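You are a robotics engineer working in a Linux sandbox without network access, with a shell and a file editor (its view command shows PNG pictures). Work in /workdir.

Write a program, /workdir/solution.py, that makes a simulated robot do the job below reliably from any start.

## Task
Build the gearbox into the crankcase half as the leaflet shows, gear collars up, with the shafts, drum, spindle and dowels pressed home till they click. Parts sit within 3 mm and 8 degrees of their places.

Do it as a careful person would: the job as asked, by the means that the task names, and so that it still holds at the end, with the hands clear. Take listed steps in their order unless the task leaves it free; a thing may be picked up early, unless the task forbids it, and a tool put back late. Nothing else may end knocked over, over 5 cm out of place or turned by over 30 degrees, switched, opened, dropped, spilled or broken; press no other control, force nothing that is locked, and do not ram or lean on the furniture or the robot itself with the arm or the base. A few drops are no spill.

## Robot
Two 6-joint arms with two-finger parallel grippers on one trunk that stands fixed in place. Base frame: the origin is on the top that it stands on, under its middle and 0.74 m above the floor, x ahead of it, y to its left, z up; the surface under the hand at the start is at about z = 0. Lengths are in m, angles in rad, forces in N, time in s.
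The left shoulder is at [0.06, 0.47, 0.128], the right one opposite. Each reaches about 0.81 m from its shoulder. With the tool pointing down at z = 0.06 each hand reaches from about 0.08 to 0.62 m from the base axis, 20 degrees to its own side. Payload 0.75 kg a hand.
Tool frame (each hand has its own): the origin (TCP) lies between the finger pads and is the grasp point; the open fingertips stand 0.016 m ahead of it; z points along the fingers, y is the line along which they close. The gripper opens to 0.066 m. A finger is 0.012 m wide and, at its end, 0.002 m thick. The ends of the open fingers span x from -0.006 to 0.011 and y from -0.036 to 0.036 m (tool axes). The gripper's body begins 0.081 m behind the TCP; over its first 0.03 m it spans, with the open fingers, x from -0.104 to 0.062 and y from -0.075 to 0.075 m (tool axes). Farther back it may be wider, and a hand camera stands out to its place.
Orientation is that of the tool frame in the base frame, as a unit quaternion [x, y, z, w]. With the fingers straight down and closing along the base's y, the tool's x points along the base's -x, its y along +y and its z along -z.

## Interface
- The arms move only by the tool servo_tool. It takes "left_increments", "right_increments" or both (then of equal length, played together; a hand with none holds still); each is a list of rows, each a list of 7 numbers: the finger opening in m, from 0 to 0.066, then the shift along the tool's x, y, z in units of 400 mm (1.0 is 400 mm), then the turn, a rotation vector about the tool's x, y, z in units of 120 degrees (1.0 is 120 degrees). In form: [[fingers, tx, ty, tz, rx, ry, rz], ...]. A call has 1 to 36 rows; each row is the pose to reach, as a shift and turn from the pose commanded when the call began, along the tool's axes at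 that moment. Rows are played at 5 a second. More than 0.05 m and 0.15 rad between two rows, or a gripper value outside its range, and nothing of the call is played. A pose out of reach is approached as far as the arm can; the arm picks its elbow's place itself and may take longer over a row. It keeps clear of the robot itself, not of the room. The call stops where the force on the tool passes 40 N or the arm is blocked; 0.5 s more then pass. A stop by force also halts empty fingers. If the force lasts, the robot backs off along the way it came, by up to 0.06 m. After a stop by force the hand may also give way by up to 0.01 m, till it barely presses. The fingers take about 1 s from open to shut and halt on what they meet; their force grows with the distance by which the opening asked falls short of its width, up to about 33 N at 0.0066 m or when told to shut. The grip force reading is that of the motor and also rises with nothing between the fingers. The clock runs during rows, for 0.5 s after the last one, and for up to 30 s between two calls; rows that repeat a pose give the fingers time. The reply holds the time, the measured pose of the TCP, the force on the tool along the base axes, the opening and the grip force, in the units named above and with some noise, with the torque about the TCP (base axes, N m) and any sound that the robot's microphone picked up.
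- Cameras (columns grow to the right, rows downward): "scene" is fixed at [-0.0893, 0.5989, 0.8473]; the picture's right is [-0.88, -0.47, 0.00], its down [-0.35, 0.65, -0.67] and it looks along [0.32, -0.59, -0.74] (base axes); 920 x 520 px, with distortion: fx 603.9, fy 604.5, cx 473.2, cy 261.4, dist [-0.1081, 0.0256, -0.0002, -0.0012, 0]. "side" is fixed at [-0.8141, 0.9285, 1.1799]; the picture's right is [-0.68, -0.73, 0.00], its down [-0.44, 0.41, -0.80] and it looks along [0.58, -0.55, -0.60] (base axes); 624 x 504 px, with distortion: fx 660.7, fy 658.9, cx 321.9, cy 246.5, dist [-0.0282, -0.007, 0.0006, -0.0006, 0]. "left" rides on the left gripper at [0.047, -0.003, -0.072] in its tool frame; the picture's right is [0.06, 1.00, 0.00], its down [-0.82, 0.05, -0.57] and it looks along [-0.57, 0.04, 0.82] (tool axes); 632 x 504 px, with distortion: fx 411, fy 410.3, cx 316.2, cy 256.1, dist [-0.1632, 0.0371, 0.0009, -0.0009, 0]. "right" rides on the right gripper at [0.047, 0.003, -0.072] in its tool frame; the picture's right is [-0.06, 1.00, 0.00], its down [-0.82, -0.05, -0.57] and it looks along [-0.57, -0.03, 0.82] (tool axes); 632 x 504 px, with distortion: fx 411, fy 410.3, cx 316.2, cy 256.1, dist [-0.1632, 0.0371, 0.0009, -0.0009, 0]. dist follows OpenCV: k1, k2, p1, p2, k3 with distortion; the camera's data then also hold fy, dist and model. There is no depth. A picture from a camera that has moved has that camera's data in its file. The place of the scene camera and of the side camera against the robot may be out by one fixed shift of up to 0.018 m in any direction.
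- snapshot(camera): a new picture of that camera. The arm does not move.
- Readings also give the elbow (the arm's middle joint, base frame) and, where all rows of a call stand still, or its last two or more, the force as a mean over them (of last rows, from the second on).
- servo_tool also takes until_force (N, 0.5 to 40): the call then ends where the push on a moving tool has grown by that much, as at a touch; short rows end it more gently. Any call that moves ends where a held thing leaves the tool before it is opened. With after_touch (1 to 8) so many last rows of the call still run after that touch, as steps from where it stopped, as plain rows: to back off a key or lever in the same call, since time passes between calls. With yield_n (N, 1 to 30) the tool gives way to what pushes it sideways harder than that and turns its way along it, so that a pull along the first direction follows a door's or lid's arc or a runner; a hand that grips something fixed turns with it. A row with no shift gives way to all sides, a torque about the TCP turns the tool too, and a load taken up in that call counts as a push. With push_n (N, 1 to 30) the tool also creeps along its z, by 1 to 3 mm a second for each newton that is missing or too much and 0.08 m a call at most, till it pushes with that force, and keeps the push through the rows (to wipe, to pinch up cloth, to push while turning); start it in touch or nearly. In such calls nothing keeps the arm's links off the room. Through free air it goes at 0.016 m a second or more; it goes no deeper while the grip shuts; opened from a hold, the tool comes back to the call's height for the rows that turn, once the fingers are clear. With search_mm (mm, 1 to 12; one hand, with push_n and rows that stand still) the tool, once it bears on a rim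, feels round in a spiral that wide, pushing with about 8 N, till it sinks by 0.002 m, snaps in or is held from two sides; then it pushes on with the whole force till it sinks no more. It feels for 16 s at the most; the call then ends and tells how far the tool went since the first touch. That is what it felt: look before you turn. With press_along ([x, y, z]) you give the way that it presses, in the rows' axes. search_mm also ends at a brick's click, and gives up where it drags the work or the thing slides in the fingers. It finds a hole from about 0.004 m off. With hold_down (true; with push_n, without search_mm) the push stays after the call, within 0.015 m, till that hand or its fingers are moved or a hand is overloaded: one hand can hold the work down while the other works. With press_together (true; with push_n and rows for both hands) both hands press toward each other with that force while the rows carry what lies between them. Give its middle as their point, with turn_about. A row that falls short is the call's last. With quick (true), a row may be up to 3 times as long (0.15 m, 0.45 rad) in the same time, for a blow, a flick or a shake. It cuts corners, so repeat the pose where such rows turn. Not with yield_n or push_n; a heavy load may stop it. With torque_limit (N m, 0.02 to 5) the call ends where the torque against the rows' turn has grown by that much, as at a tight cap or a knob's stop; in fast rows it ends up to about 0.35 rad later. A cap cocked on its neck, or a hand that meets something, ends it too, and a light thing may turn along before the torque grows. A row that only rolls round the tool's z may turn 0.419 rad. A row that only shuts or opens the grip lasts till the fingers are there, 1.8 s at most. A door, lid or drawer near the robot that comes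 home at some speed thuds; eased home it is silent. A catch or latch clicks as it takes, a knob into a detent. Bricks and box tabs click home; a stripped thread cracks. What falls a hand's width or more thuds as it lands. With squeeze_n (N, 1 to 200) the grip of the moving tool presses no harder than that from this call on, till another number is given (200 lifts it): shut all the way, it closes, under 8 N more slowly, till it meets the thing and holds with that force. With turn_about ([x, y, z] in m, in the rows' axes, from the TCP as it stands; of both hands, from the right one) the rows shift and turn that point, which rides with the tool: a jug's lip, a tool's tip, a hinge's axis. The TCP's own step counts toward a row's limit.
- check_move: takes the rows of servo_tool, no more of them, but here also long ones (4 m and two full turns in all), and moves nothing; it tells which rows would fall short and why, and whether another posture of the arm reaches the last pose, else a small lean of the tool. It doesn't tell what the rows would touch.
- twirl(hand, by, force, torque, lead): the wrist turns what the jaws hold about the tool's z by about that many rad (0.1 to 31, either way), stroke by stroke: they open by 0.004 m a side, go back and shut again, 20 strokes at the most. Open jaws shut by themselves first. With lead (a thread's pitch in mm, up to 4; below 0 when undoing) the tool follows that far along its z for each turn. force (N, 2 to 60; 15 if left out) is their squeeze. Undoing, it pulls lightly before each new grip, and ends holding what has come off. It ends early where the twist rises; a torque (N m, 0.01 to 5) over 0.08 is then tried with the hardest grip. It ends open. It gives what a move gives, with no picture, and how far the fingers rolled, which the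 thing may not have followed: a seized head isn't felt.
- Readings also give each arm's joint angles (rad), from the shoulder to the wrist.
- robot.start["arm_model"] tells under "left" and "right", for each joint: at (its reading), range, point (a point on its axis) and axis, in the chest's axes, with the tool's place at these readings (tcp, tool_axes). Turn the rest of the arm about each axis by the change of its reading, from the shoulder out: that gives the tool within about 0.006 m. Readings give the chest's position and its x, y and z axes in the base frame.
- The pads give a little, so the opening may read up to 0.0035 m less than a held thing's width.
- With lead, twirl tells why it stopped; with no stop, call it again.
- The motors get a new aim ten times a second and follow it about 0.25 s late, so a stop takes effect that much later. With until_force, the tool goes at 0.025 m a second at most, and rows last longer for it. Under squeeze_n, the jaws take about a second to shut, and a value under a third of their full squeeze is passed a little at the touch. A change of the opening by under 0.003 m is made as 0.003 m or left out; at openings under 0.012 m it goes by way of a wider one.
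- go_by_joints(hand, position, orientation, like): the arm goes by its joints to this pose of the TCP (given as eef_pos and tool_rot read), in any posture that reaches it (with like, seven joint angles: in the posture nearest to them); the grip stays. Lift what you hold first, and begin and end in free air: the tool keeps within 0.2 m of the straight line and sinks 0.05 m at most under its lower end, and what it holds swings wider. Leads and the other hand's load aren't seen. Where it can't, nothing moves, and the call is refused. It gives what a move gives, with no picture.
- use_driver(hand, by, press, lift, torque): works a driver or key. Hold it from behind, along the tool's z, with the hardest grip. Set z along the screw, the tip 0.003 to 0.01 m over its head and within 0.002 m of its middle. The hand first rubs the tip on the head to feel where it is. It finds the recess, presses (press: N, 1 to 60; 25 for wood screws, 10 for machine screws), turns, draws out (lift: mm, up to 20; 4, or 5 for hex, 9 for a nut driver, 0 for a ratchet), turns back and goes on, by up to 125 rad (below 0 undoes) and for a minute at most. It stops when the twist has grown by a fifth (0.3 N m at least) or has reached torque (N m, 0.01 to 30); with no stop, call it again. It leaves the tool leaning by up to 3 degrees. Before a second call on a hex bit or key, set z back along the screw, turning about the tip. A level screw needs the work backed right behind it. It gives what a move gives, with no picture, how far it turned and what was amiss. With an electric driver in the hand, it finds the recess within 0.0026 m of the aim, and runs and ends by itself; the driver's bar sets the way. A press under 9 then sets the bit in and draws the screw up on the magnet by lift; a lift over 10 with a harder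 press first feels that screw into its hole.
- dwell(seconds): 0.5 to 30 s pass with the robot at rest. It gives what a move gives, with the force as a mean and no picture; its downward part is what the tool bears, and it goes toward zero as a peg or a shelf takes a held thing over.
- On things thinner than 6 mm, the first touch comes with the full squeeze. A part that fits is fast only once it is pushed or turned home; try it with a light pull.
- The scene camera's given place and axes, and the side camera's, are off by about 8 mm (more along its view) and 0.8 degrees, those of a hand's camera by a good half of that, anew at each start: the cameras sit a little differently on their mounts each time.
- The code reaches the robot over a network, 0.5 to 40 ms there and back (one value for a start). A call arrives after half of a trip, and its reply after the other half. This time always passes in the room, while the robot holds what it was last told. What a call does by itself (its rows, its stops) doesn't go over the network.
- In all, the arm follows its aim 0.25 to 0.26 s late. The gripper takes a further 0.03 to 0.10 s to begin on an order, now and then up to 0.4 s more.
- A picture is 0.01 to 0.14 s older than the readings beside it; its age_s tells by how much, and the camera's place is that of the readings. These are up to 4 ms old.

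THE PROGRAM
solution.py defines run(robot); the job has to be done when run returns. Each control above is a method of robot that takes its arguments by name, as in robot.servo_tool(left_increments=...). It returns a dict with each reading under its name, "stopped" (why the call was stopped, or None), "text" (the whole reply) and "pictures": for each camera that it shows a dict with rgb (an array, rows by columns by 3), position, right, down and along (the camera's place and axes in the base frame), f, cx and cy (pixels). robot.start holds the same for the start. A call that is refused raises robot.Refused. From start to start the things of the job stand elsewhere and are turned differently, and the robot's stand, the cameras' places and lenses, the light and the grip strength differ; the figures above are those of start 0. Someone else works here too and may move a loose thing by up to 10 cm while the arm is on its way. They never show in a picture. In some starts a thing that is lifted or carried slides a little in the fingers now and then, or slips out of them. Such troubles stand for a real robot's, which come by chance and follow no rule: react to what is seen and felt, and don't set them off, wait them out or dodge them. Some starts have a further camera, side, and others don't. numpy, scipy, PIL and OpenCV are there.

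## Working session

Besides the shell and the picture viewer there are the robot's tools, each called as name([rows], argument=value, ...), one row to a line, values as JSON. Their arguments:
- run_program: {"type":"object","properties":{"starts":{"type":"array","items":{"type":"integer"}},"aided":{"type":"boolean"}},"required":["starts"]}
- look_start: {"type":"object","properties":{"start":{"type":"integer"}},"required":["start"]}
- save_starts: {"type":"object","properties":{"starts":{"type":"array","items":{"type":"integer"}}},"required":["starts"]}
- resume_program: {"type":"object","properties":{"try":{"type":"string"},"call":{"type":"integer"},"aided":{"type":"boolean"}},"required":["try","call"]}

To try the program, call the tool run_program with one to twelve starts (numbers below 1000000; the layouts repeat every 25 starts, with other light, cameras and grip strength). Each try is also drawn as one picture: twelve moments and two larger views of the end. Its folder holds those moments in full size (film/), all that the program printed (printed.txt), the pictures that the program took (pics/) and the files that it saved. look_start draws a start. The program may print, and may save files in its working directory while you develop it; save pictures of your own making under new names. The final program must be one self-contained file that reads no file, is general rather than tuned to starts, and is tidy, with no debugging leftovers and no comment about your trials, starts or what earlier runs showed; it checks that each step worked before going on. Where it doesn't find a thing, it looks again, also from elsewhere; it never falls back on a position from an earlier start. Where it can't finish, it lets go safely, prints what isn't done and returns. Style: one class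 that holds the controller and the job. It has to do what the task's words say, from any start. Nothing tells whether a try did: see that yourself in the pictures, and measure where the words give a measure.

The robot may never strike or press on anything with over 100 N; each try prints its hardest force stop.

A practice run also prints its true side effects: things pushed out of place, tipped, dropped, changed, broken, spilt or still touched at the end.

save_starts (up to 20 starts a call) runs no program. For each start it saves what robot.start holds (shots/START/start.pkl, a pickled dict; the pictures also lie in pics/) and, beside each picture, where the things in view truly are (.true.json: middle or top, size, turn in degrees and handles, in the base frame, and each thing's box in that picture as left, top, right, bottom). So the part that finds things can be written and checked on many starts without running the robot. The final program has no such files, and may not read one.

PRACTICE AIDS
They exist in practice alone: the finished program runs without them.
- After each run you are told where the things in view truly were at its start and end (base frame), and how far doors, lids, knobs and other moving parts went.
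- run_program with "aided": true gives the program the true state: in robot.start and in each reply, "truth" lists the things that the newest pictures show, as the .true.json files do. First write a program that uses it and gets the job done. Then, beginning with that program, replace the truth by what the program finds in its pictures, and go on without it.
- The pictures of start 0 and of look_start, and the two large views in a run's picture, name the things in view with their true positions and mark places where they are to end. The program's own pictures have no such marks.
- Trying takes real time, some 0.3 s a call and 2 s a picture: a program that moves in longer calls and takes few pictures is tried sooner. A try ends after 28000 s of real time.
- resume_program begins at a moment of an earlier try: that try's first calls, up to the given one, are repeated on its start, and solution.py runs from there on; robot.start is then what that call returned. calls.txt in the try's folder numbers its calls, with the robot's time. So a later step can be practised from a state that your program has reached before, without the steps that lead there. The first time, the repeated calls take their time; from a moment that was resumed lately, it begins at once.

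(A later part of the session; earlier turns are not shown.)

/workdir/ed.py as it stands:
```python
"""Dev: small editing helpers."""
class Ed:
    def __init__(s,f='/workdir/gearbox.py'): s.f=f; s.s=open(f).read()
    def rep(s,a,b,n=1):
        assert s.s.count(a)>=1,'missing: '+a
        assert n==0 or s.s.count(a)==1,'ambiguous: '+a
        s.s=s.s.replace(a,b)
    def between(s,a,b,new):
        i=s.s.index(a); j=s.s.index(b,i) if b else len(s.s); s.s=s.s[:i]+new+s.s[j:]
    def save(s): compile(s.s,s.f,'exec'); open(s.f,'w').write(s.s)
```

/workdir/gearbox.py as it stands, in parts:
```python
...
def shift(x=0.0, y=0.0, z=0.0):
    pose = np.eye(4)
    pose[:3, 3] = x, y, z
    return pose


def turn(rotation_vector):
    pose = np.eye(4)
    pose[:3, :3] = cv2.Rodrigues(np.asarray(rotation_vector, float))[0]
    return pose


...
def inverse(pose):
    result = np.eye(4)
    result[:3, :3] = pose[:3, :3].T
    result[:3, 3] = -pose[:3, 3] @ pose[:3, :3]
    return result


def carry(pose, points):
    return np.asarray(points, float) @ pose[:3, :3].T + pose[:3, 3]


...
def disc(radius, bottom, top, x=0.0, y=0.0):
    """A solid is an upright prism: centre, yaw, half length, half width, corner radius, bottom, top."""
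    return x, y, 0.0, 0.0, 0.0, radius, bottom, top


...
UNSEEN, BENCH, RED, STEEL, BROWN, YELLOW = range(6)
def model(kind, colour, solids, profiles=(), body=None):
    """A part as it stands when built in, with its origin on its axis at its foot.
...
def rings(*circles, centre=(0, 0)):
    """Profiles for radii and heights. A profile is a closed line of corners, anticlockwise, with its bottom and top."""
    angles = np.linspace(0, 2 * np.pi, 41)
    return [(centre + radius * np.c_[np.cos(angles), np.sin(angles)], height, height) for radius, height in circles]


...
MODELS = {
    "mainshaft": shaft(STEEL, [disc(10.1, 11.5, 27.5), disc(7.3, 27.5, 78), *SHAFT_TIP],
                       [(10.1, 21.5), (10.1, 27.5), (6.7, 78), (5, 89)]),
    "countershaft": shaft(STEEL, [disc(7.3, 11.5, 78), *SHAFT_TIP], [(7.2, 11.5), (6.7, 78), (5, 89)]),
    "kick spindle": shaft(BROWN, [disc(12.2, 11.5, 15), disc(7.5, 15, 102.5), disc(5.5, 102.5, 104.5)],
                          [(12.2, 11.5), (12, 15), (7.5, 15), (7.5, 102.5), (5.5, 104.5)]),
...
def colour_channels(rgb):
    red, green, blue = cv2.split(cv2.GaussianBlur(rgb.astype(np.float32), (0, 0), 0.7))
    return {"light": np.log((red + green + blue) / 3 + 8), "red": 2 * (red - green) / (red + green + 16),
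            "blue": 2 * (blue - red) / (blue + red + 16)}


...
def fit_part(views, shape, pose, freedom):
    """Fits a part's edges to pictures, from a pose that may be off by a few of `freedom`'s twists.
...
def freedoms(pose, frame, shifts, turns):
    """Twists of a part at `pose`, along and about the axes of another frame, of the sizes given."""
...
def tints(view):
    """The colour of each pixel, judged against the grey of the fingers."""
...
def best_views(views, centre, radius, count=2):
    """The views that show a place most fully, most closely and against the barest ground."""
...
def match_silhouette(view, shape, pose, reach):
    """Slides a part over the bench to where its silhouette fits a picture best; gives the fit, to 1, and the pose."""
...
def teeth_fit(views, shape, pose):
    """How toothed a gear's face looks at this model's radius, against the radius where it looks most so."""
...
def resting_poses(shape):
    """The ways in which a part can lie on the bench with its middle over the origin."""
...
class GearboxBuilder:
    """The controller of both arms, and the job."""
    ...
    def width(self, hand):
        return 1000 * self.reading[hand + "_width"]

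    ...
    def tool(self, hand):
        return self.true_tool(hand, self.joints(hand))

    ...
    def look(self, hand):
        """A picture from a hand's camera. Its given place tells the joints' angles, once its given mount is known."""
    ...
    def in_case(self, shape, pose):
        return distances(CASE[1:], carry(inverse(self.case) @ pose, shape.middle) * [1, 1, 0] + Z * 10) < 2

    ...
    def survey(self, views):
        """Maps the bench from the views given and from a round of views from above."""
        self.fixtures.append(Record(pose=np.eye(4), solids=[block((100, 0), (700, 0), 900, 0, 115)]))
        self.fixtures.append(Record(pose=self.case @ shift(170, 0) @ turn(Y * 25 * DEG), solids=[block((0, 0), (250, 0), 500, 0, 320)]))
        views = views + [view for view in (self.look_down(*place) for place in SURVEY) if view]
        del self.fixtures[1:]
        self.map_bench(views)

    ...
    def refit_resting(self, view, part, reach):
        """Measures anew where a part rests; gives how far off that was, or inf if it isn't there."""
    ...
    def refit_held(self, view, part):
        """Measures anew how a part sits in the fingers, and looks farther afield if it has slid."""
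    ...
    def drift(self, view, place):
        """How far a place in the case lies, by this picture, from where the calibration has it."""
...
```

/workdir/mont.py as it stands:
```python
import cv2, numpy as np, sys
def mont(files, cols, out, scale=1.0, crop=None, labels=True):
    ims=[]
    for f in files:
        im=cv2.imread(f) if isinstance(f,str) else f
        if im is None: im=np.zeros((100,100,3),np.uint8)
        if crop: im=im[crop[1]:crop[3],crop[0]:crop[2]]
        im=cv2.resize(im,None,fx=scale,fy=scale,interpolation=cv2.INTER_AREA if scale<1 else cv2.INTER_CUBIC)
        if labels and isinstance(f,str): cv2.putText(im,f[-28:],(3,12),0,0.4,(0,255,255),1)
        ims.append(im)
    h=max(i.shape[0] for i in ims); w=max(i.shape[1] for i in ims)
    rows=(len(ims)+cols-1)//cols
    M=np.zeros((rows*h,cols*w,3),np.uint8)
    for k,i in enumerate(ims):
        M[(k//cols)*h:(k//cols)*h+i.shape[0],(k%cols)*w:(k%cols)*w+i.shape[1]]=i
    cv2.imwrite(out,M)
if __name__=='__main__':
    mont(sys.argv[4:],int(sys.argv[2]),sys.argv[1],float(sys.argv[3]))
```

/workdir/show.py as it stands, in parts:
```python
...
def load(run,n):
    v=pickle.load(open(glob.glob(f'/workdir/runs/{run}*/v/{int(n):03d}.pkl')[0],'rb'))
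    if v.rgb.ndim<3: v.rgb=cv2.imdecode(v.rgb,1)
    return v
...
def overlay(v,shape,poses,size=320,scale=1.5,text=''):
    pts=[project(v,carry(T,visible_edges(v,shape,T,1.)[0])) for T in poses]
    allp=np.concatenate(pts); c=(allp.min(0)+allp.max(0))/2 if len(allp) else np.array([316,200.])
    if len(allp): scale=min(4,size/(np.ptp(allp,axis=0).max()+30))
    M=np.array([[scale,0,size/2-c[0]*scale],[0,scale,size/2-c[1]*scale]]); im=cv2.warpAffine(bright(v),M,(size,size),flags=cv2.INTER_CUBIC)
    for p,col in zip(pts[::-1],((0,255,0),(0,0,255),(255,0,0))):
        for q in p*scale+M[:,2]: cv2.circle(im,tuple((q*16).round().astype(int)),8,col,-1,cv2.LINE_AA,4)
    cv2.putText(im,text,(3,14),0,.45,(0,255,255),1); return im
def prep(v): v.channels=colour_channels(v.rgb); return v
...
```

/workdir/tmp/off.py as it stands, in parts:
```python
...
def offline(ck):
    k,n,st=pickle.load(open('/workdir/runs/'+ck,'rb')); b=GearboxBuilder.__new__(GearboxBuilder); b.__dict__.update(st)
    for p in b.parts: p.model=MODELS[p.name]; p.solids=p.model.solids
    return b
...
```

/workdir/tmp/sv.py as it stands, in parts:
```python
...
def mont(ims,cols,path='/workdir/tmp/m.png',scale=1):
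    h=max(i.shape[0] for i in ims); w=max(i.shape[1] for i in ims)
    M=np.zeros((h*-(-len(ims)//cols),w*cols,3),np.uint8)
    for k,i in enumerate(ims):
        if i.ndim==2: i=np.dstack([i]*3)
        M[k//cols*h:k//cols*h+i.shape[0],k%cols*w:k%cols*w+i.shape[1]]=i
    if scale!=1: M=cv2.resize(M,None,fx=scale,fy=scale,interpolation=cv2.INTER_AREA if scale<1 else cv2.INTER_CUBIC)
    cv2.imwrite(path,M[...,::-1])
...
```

```bash
cd /workdir && cat > tmp/t9.py <<'EOF'
from tmp.off import *
from show import overlay,mont,bright
ims=[]
PAL=np.array([[0,0,0],[255,120,0],[0,0,255],[200,200,200],[0,80,160],[0,255,255]],np.uint8)
for run,k,name in (('042_start106',15,'kick pinion'),('042_start109',14,'kick pinion'),('042_start113',15,'kick pinion'),('042_start108',15,'kick pinion'),('042_start109',None,'shift drum'),('040_start100',0,'shift drum')):
    views,case,offsets,mount=pickle.load(open(f'runs/{run}/survey.pkl','rb'))
    for v in views: v.channels=colour_channels(v.rgb)
    shape=MODELS[name]
    if k is None: pose=shift(514,2)@turn(Z*np.pi/2)@resting_poses(shape)[0]
    else: pose=[p for p in offline(f'{run}/ck{k:02d}.pkl').parts if p.name==name][0].pose
    c=carry(pose,shape.middle)
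    for v in best_views(views,c*[1,1,0],36,3)[:2]:
        fit,q=match_silhouette(v,shape,pose,8); q2,found=fit_part([v],shape,q,freedoms(q,shift(*carry(q,shape.middle)),(1.5,1.5,0),(0,0,5)))
        print(run,name,'fit %.2f found %.2f dist %.0f'%(fit,found,np.linalg.norm(v.camera[:3,3]-c)))
        ims.append(overlay(v,shape,[q2],300)); w=Record(**vars(v)); w.rgb=PAL[tints(v)][...,::-1]; ims.append(overlay(w,shape,[q2],300))
mont(ims,6,'tmp/m.png')
EOF
python -m tmp.t9
```

```text
042_start106 kick pinion fit 0.54 found 0.23 dist 328
042_start106 kick pinion fit 0.64 found 0.23 dist 349
042_start109 kick pinion fit 0.54 found 0.25 dist 305
042_start113 kick pinion fit 0.54 found 0.21 dist 316
042_start113 kick pinion fit 0.60 found 0.45 dist 317
042_start108 kick pinion fit 0.57 found 0.27 dist 309
042_start108 kick pinion fit 0.63 found 0.43 dist 345
042_start109 shift drum fit 0.50 found 0.55 dist 295
042_start109 shift drum fit 0.39 found 0.51 dist 310
040_start100 shift drum fit 0.36 found 0.25 dist 273
```

View /workdir/tmp/m.png

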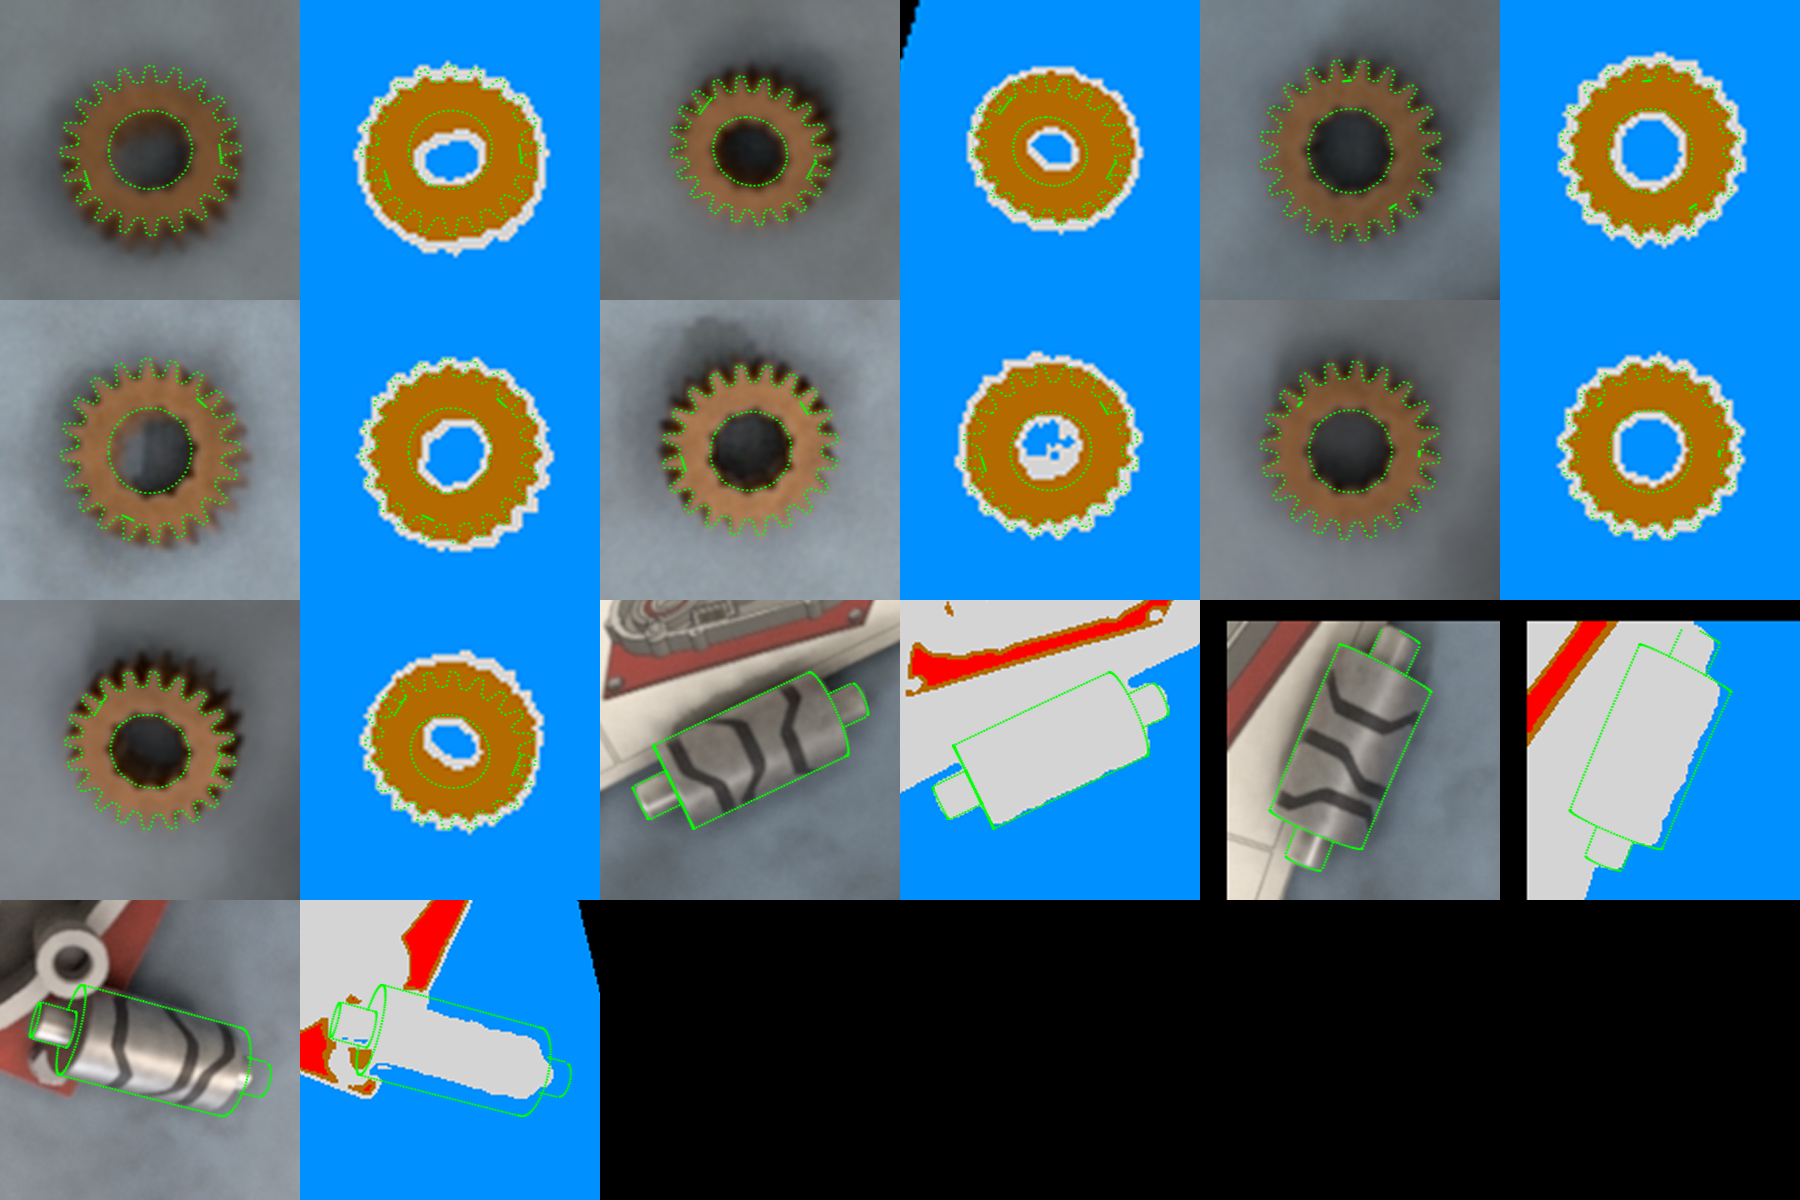

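```bash
cd /workdir && cat > tmp/e6.py <<'EOF'
from ed import Ed
e=Ed()
e.rep('''                score += 0.7 * teeth_fit(open_views, shape, pose) - 0.55 if shape.kind == "gear" and shape.colour == STEEL else 0
                if score > readings.get(name, (0,))[0] and found > 0.25 and not self.in_case(shape, pose):''',
'''                if shape.kind == "gear":
                    score += 0.7 * teeth_fit(open_views, shape, pose) - 0.55 if shape.colour == STEEL else 0.3
                if score > readings.get(name, (0,))[0] and (found > 0.25 or fit > 0.5) and not self.in_case(shape, pose):''')
e.rep('''        pose, found = fit_part([view], assembly, self.case, freedoms(self.case, shift(*place), (1.0, 1.0, 0.6), (0.12, 0.12, 0.15)))
''','''        for reach in (1.5, 4.0):
            pose, found = fit_part([view], assembly, self.case, freedoms(self.case, shift(*place), (reach, reach, 0.7 * reach), (0.25,) * 3))
            if found > 0.36:
                break
''')
e.rep('''                        rings((5.7, 0), (6, 12), (15, 12), (15, 68), (6, 68), (5.7, 80))),''',
'''                        rings((5, 0), (6, 1), (6, 12), (15, 12.5), (15, 67.5), (6, 68), (6, 79), (5, 80)),
                        [disc(6, 1, 12), disc(15, 12.5, 67.5), disc(6, 68, 79)]),''')
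e.between('''    def refit_held(self, view, part):''','''    def drift(self''','''    def refit_held(self, view, part):
        """Measures anew how a part sits in the fingers, and looks farther afield if it has slid."""
        before, pads, fits = view.tool @ inverse(part.grip), view.tool @ shift(z=10), []
        slides = np.arange(-40, 17, 8) if part.model.height > 50 else (0,)
        for slack, slide in ((1, 0), *product((4,), slides)):
            start = before @ shift(z=slide)
            freedom = freedoms(start, pads, (1.2 * slack, 0.4, 1.2 * slack), (0.5, 3 * slack, 0.5))
            pose, found = fit_part([view], part.model, start, freedom)
            slid = np.linalg.norm(carry(pose @ inverse(before), pads[:3, 3]) - pads[:3, 3])
            fits.append((found - 0.01 * slack - 0.02 * np.sqrt(slid), found, pose))
            if found > 0.85 * part.clarity and slack == 1:
                break
        _, part.clarity, pose = max(fits, key=lambda fit: fit[0])
        if part.clarity > 0.22:
            part.grip = inverse(pose) @ view.tool
        return part.clarity > 0.22

''')
e.rep('plan.grip @ shift(x, 0, z), self.width(hand), 0.5','plan.grip @ shift(x, 0, z), self.width(hand), 0.7')
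e.rep('''        return goal.known[key] + (0.0 if goal.entry is None else 25 * max(0.0, 0.6 - steepness))''',
'''        poor_view = 25 * max(0.0, 0.6 - steepness) + 150 * max(0.0, steepness - 0.95) * (part.model.kind == "drum")
        return goal.known[key] + (0.0 if goal.entry is None else poor_view)''')
e.rep('''        moved = self.refit_resting(self.look(hand), part, 1.0 if guided else 3.5)
''','''        view = self.look(hand)
        if guided:
            part.pose = shift(*self.drift(view, part.pose[:3, 3])) @ part.pose
        moved = self.refit_resting(view, part, 1.0 if guided else 3.5)
''')
e.save()
EOF
python -m tmp.e6; cat > tmp/t10.py <<'EOF'
# replay refit_held on saved views: compare with the logged fit
from tmp.off import *
from show import load,prep,overlay,mont
import os
b=GearboxBuilder.__new__(GearboxBuilder); ims=[]
kinds=sys.argv[1].split(',')
for run in sys.argv[2:]:
  last=None
  for f in sorted(glob.glob(f'runs/{run}/v/*.pkl'),key=lambda f:int(os.path.basename(f)[:-4])):
    v=pickle.load(open(f,'rb'))
    if v.tag=='rest': last=None
    if v.tag!='held' or MODELS[v.name].kind not in kinds: continue
    v=prep(load(run,v.n))
    if last is None: p=Record(model=MODELS[v.name],grip=inverse(v.expect)@v.tool,clarity=0.7); cnt=0
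    last=v; cnt+=1
    if cnt>5: continue
    g=p.grip; t=time.time(); b.refit_held(v,p); T=v.tool@inverse(p.grip)
    print(run[-3:],v.n,v.name[:9],'step',inverse(p.grip)[:3,3]-inverse(g)[:3,3],'vs old',carry(inverse(v.tool),T[:3,3])-carry(inverse(v.tool),v.fitted[:3,3]),'found %.2f %.1fs'%(p.clarity,time.time()-t),flush=True)
EOF
python -m tmp.t10 drum 042_start113 042_start106 042_start107 042_start108 040_start101 > tmp/o1.txt & python -m tmp.t10 shaft 042_start113 042_start106 042_start107 042_start108 > tmp/o2.txt; wait; cat tmp/o1.txt tmp/o2.txt
```

```text
113 663 shift dru step [-4.7  0.1 -0.7] vs old [-0.1 -0.4 -0.2] found 0.41 1.2s
113 665 shift dru step [-0.3 -0.2 -0.1] vs old [ 0.  -0.5 -0.1] found 0.59 0.1s
113 689 shift dru step [-1.2 -0.2 -0.9] vs old [-1.9 -0.5 -2.7] found 0.66 0.1s
113 692 shift dru step [ 2.6 -0.4  4.1] vs old [ 0.1 -0.5 -0.6] found 0.64 0.1s
113 694 shift dru step [-0.1 -0.1  0.1] vs old [ 0.1 -0.4 -0.5] found 0.64 0.1s
113 704 shift dru step [ 1.3  0.  -1.7] vs old [ 1.4 -0.2 -2.3] found 0.66 1.1s
113 706 shift dru step [ 1.1 -0.1  4. ] vs old [ 2.6 -0.2  1.7] found 0.51 1.0s
113 862 shift dru step [ 0.6 -0.1  1.2] vs old [ 0.   0.  -0.7] found 0.70 0.1s
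113 864 shift dru step [-1.2 -0.4 -1.6] vs old [-6.9 -0.2 -8.6] found 0.58 1.2s
113 866 shift dru step [ 1.7 -0.1  3.6] vs old [-5.  -0.2 -4.9] found 0.67 0.1s
113 877 shift dru step [-1.8 -0.1 -3.5] vs old [-6.6 -0.2 -8.3] found 0.75 0.2s
113 889 shift dru step [-0.1  0.1 -0.2] vs old [-7.1  0.  -8.6] found 0.74 0.2s
113 1037 shift dru step [-0.4 -0.2 -1.2] vs old [ 0.3  0.  -0.6] found 0.75 0.1s
113 1039 shift dru step [ 0.2 -0.4 -0. ] vs old [ 1.   0.1 -0.8] found 0.67 0.1s
113 1041 shift dru step [-0.2  0.1 -0.1] vs old [1.6 0.1 0. ] found 0.70 0.1s
106 782 shift dru step [-1.6  0.8 -1.9] vs old [ 0.5  0.1 -1.1] found 0.56 1.4s
106 785 shift dru step [ 0.   0.  -0.5] vs old [ 0.4  0.  -1.2] found 0.68 0.1s
106 803 shift dru step [-0.6  0.6 -0.7] vs old [ 0.4  0.  -0.3] found 0.72 0.1s
106 806 shift dru step [ 0.4 -0.1 -0.3] vs old [ 1.2  0.  -0.6] found 0.61 1.2s
106 808 shift dru step [ 0.   0.  -0.1] vs old [ 0.4  0.1 -0.4] found 0.58 0.1s
106 810 shift dru step [ 0.  0. -0.] vs old [ 0.4  0.  -0.4] found 0.59 0.1s
107 662 shift dru step [ 0.1 -0.4  0. ] vs old [ 0.4 -0.  -0.7] found 0.75 0.2s
107 665 shift dru step [ 0.   0.  -0.3] vs old [ 0.3 -0.  -0.6] found 0.67 0.2s
107 667 shift dru step [ 0. -0.  0.] vs old [ 0.3 -0.  -0.7] found 0.65 0.2s
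108 632 shift dru step [-0.3  0.5 -1. ] vs old [ 0.3 -0.1 -0.7] found 0.77 0.2s
108 635 shift dru step [0.2 0.1 0.2] vs old [ 0.4 -0.  -0.7] found 0.74 0.2s
108 637 shift dru step [0.  0.  0.1] vs old [ 0.4 -0.  -0.6] found 0.71 0.2s
101 697 shift dru step [ 0.9  1.  -0.3] vs old [ 0.4  0.1 -0.7] found 0.69 0.1s
101 700 shift dru step [-0.1 -0.  -0.3] vs old [ 0.4  0.1 -0.6] found 0.72 0.1s
101 702 shift dru step [ 0.  -0.1  0. ] vs old [ 0.3  0.1 -0.6] found 0.71 0.2s
113 83 countersh step [-1.7  0.4  2. ] vs old [-0.  0. -0.] found 0.65 0.1s
113 85 countersh step [ 0.3 -0.1 -0.2] vs old [ 0. -0. -0.] found 0.64 0.1s
113 87 countersh step [-0.1 -0.   0.2] vs old [-0. -0.  0.] found 0.68 0.1s
113 112 mainshaft step [-0.7  0.1  0.3] vs old [ 0.  0. -0.] found 0.57 1.1s
113 114 mainshaft step [1.4 0.2 2.4] vs old [ 0.  0. -0.] found 0.52 0.1s
113 116 mainshaft step [-0.1  0.1  0.1] vs old [-0.  0.  0.] found 0.53 0.1s
113 118 mainshaft step [ 0.1 -0.  -0.1] vs old [ 0. -0. -0.] found 0.52 0.1s
113 545 kick spin step [14.3  0.1 11.7] vs old [13.2  0.  13.3] found 0.81 1.1s
113 547 kick spin step [-0.3 -1.2  0.9] vs old [11.7 -0.2 14.8] found 0.82 0.1s
113 549 kick spin step [ 0.2  0.3 -0.3] vs old [11.5 -0.1 14.3] found 0.83 0.2s
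113 563 kick spin step [ 2.  -0.4 -2.7] vs old [11.5 -0.2 13.5] found 0.80 0.1s
113 565 kick spin step [-2.1 -1.4  3.9] vs old [11.4 -0.4 11.1] found 0.76 0.1s
106 79 countersh step [-1.3  0.5  0. ] vs old [-0. -0. -0.] found 0.62 0.1s
106 81 countersh step [-0.1  0.  -0. ] vs old [ 0.  0. -0.] found 0.65 0.1s
106 83 countersh step [ 0.2  0.  -0.1] vs old [ 0.  0. -0.] found 0.60 0.1s
106 111 mainshaft step [-1.7  0.5  0.4] vs old [ 0. -0. -0.] found 0.51 1.1s
106 114 mainshaft step [ 0.3 -0.1  0. ] vs old [ 0. -0. -0.] found 0.44 1.1s
106 116 mainshaft step [ 0. -0.  0.] vs old [ 0.  0. -0.] found 0.44 0.2s
106 128 mainshaft step [ 0.1  0.1 -0. ] vs old [-0.   0.1 -0. ] found 0.43 0.1s
106 130 mainshaft step [-0.1  0.1  0. ] vs old [ 0.  0. -0.] found 0.43 0.1s
106 689 kick spin step [ 0.4  0.9 -3.6] vs old [ 0.4  0.1 -0.3] found 0.65 0.1s
106 692 kick spin step [-0.1 -0.5  0.2] vs old [ 0. -0.  0.] found 0.59 0.1s
106 694 kick spin step [-0.7 -0.1  0.3] vs old [-0.1 -0.   0.1] found 0.39 1.1s
106 705 kick spin step [ 2.6  0.1 -1.9] vs old [-0.1  0.   0. ] found 0.36 0.2s
106 707 kick spin step [-1.4  0.1  0.9] vs old [-2.9 -0.1  1.8] found 0.41 0.1s
107 74 countersh step [-0.7 -0.1  0.1] vs old [-0. -0.  0.] found 0.71 0.1s
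107 76 countersh step [ 0.1 -0.1  0.1] vs old [-0. -0.  0.] found 0.64 0.1s
107 78 countersh step [ 0.1 -0.  -0. ] vs old [0. 0. 0.] found 0.62 0.1s
107 106 mainshaft step [-0.9 -0.6  0. ] vs old [ 0. -0. -0.] found 0.58 1.1s
107 108 mainshaft step [-0.2 -0.2  0.5] vs old [ 0. -0. -0.] found 0.56 0.1s
107 110 mainshaft step [ 0.   0.  -0.1] vs old [-0. -0.  0.] found 0.54 0.1s
107 614 kick spin step [-0.8 -0.4  0.2] vs old [0.1 0.  0. ] found 0.66 0.1s
107 616 kick spin step [ 0.2 -0.1  0.1] vs old [ 0. -0.  0.] found 0.62 0.1s
107 618 kick spin step [ 0.1  0.1 -0. ] vs old [ 0.2 -0.1 -0. ] found 0.60 0.1s
107 630 kick spin step [ 0.6 -0.1 -0.6] vs old [ 0. -0.  0.] found 0.64 0.1s
107 632 kick spin step [ 0.1 -0.  -0. ] vs old [ 0.  0. -0.] found 0.64 0.1s
108 74 countersh step [-0.4  0.3  0.6] vs old [ 0. -0. -0.] found 0.66 0.1s
108 76 countersh step [0.3 0.6 0. ] vs old [-0. -0. -0.] found 0.63 0.1s
108 78 countersh step [ 0.  0. -0.] vs old [-0. -0.  0.] found 0.58 0.1s
108 102 mainshaft step [-1.   0.5  0.6] vs old [0. 0. 0.] found 0.56 0.7s
108 105 mainshaft step [-0.1  0.1 -0. ] vs old [ 0. -0.  0.] found 0.50 0.1s
108 107 mainshaft step [ 0.1  0.1 -0.1] vs old [-0.  0.  0.] found 0.51 0.1s
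108 119 mainshaft step [ 0.2 -0.1 -0.2] vs old [-0.  0.  0.] found 0.48 0.1s
108 121 mainshaft step [ 0.1 -0.1  0.1] vs old [ 0.  -0.   0.1] found 0.48 0.1s
108 602 kick spin step [ 0.6  0.6 -0.6] vs old [ 0. -0. -0.] found 0.64 0.1s
108 604 kick spin step [0.3 0.1 0.3] vs old [ 0.  0. -0.] found 0.65 0.1s
108 606 kick spin step [0.1 0.2 0.2] vs old [0.  0.1 0. ] found 0.61 0.1s
```

```bash
cd /workdir; ls; cat solution.py; wc -l gearbox.py
```

```text
__pycache__
an1.py
ba0.py
ba1.py
ba2.py
ba3.py
bed.py
dev.py
ed.py
exp.py
fits.py
fr.py
fr2.py
gearbox.py
harness.py
kf.py
kin.py
lg.sh
mont.py
moves.py
ov.py
pics
plot.py
runs
sh.sh
shots
show.py
slides.py
solution.py
start0
taps.py
tmp
truthworld.py
vis.py
import sys; sys.path.insert(0,'/workdir')
from exp import *
def run(robot): main(robot)
1755 gearbox.py
```

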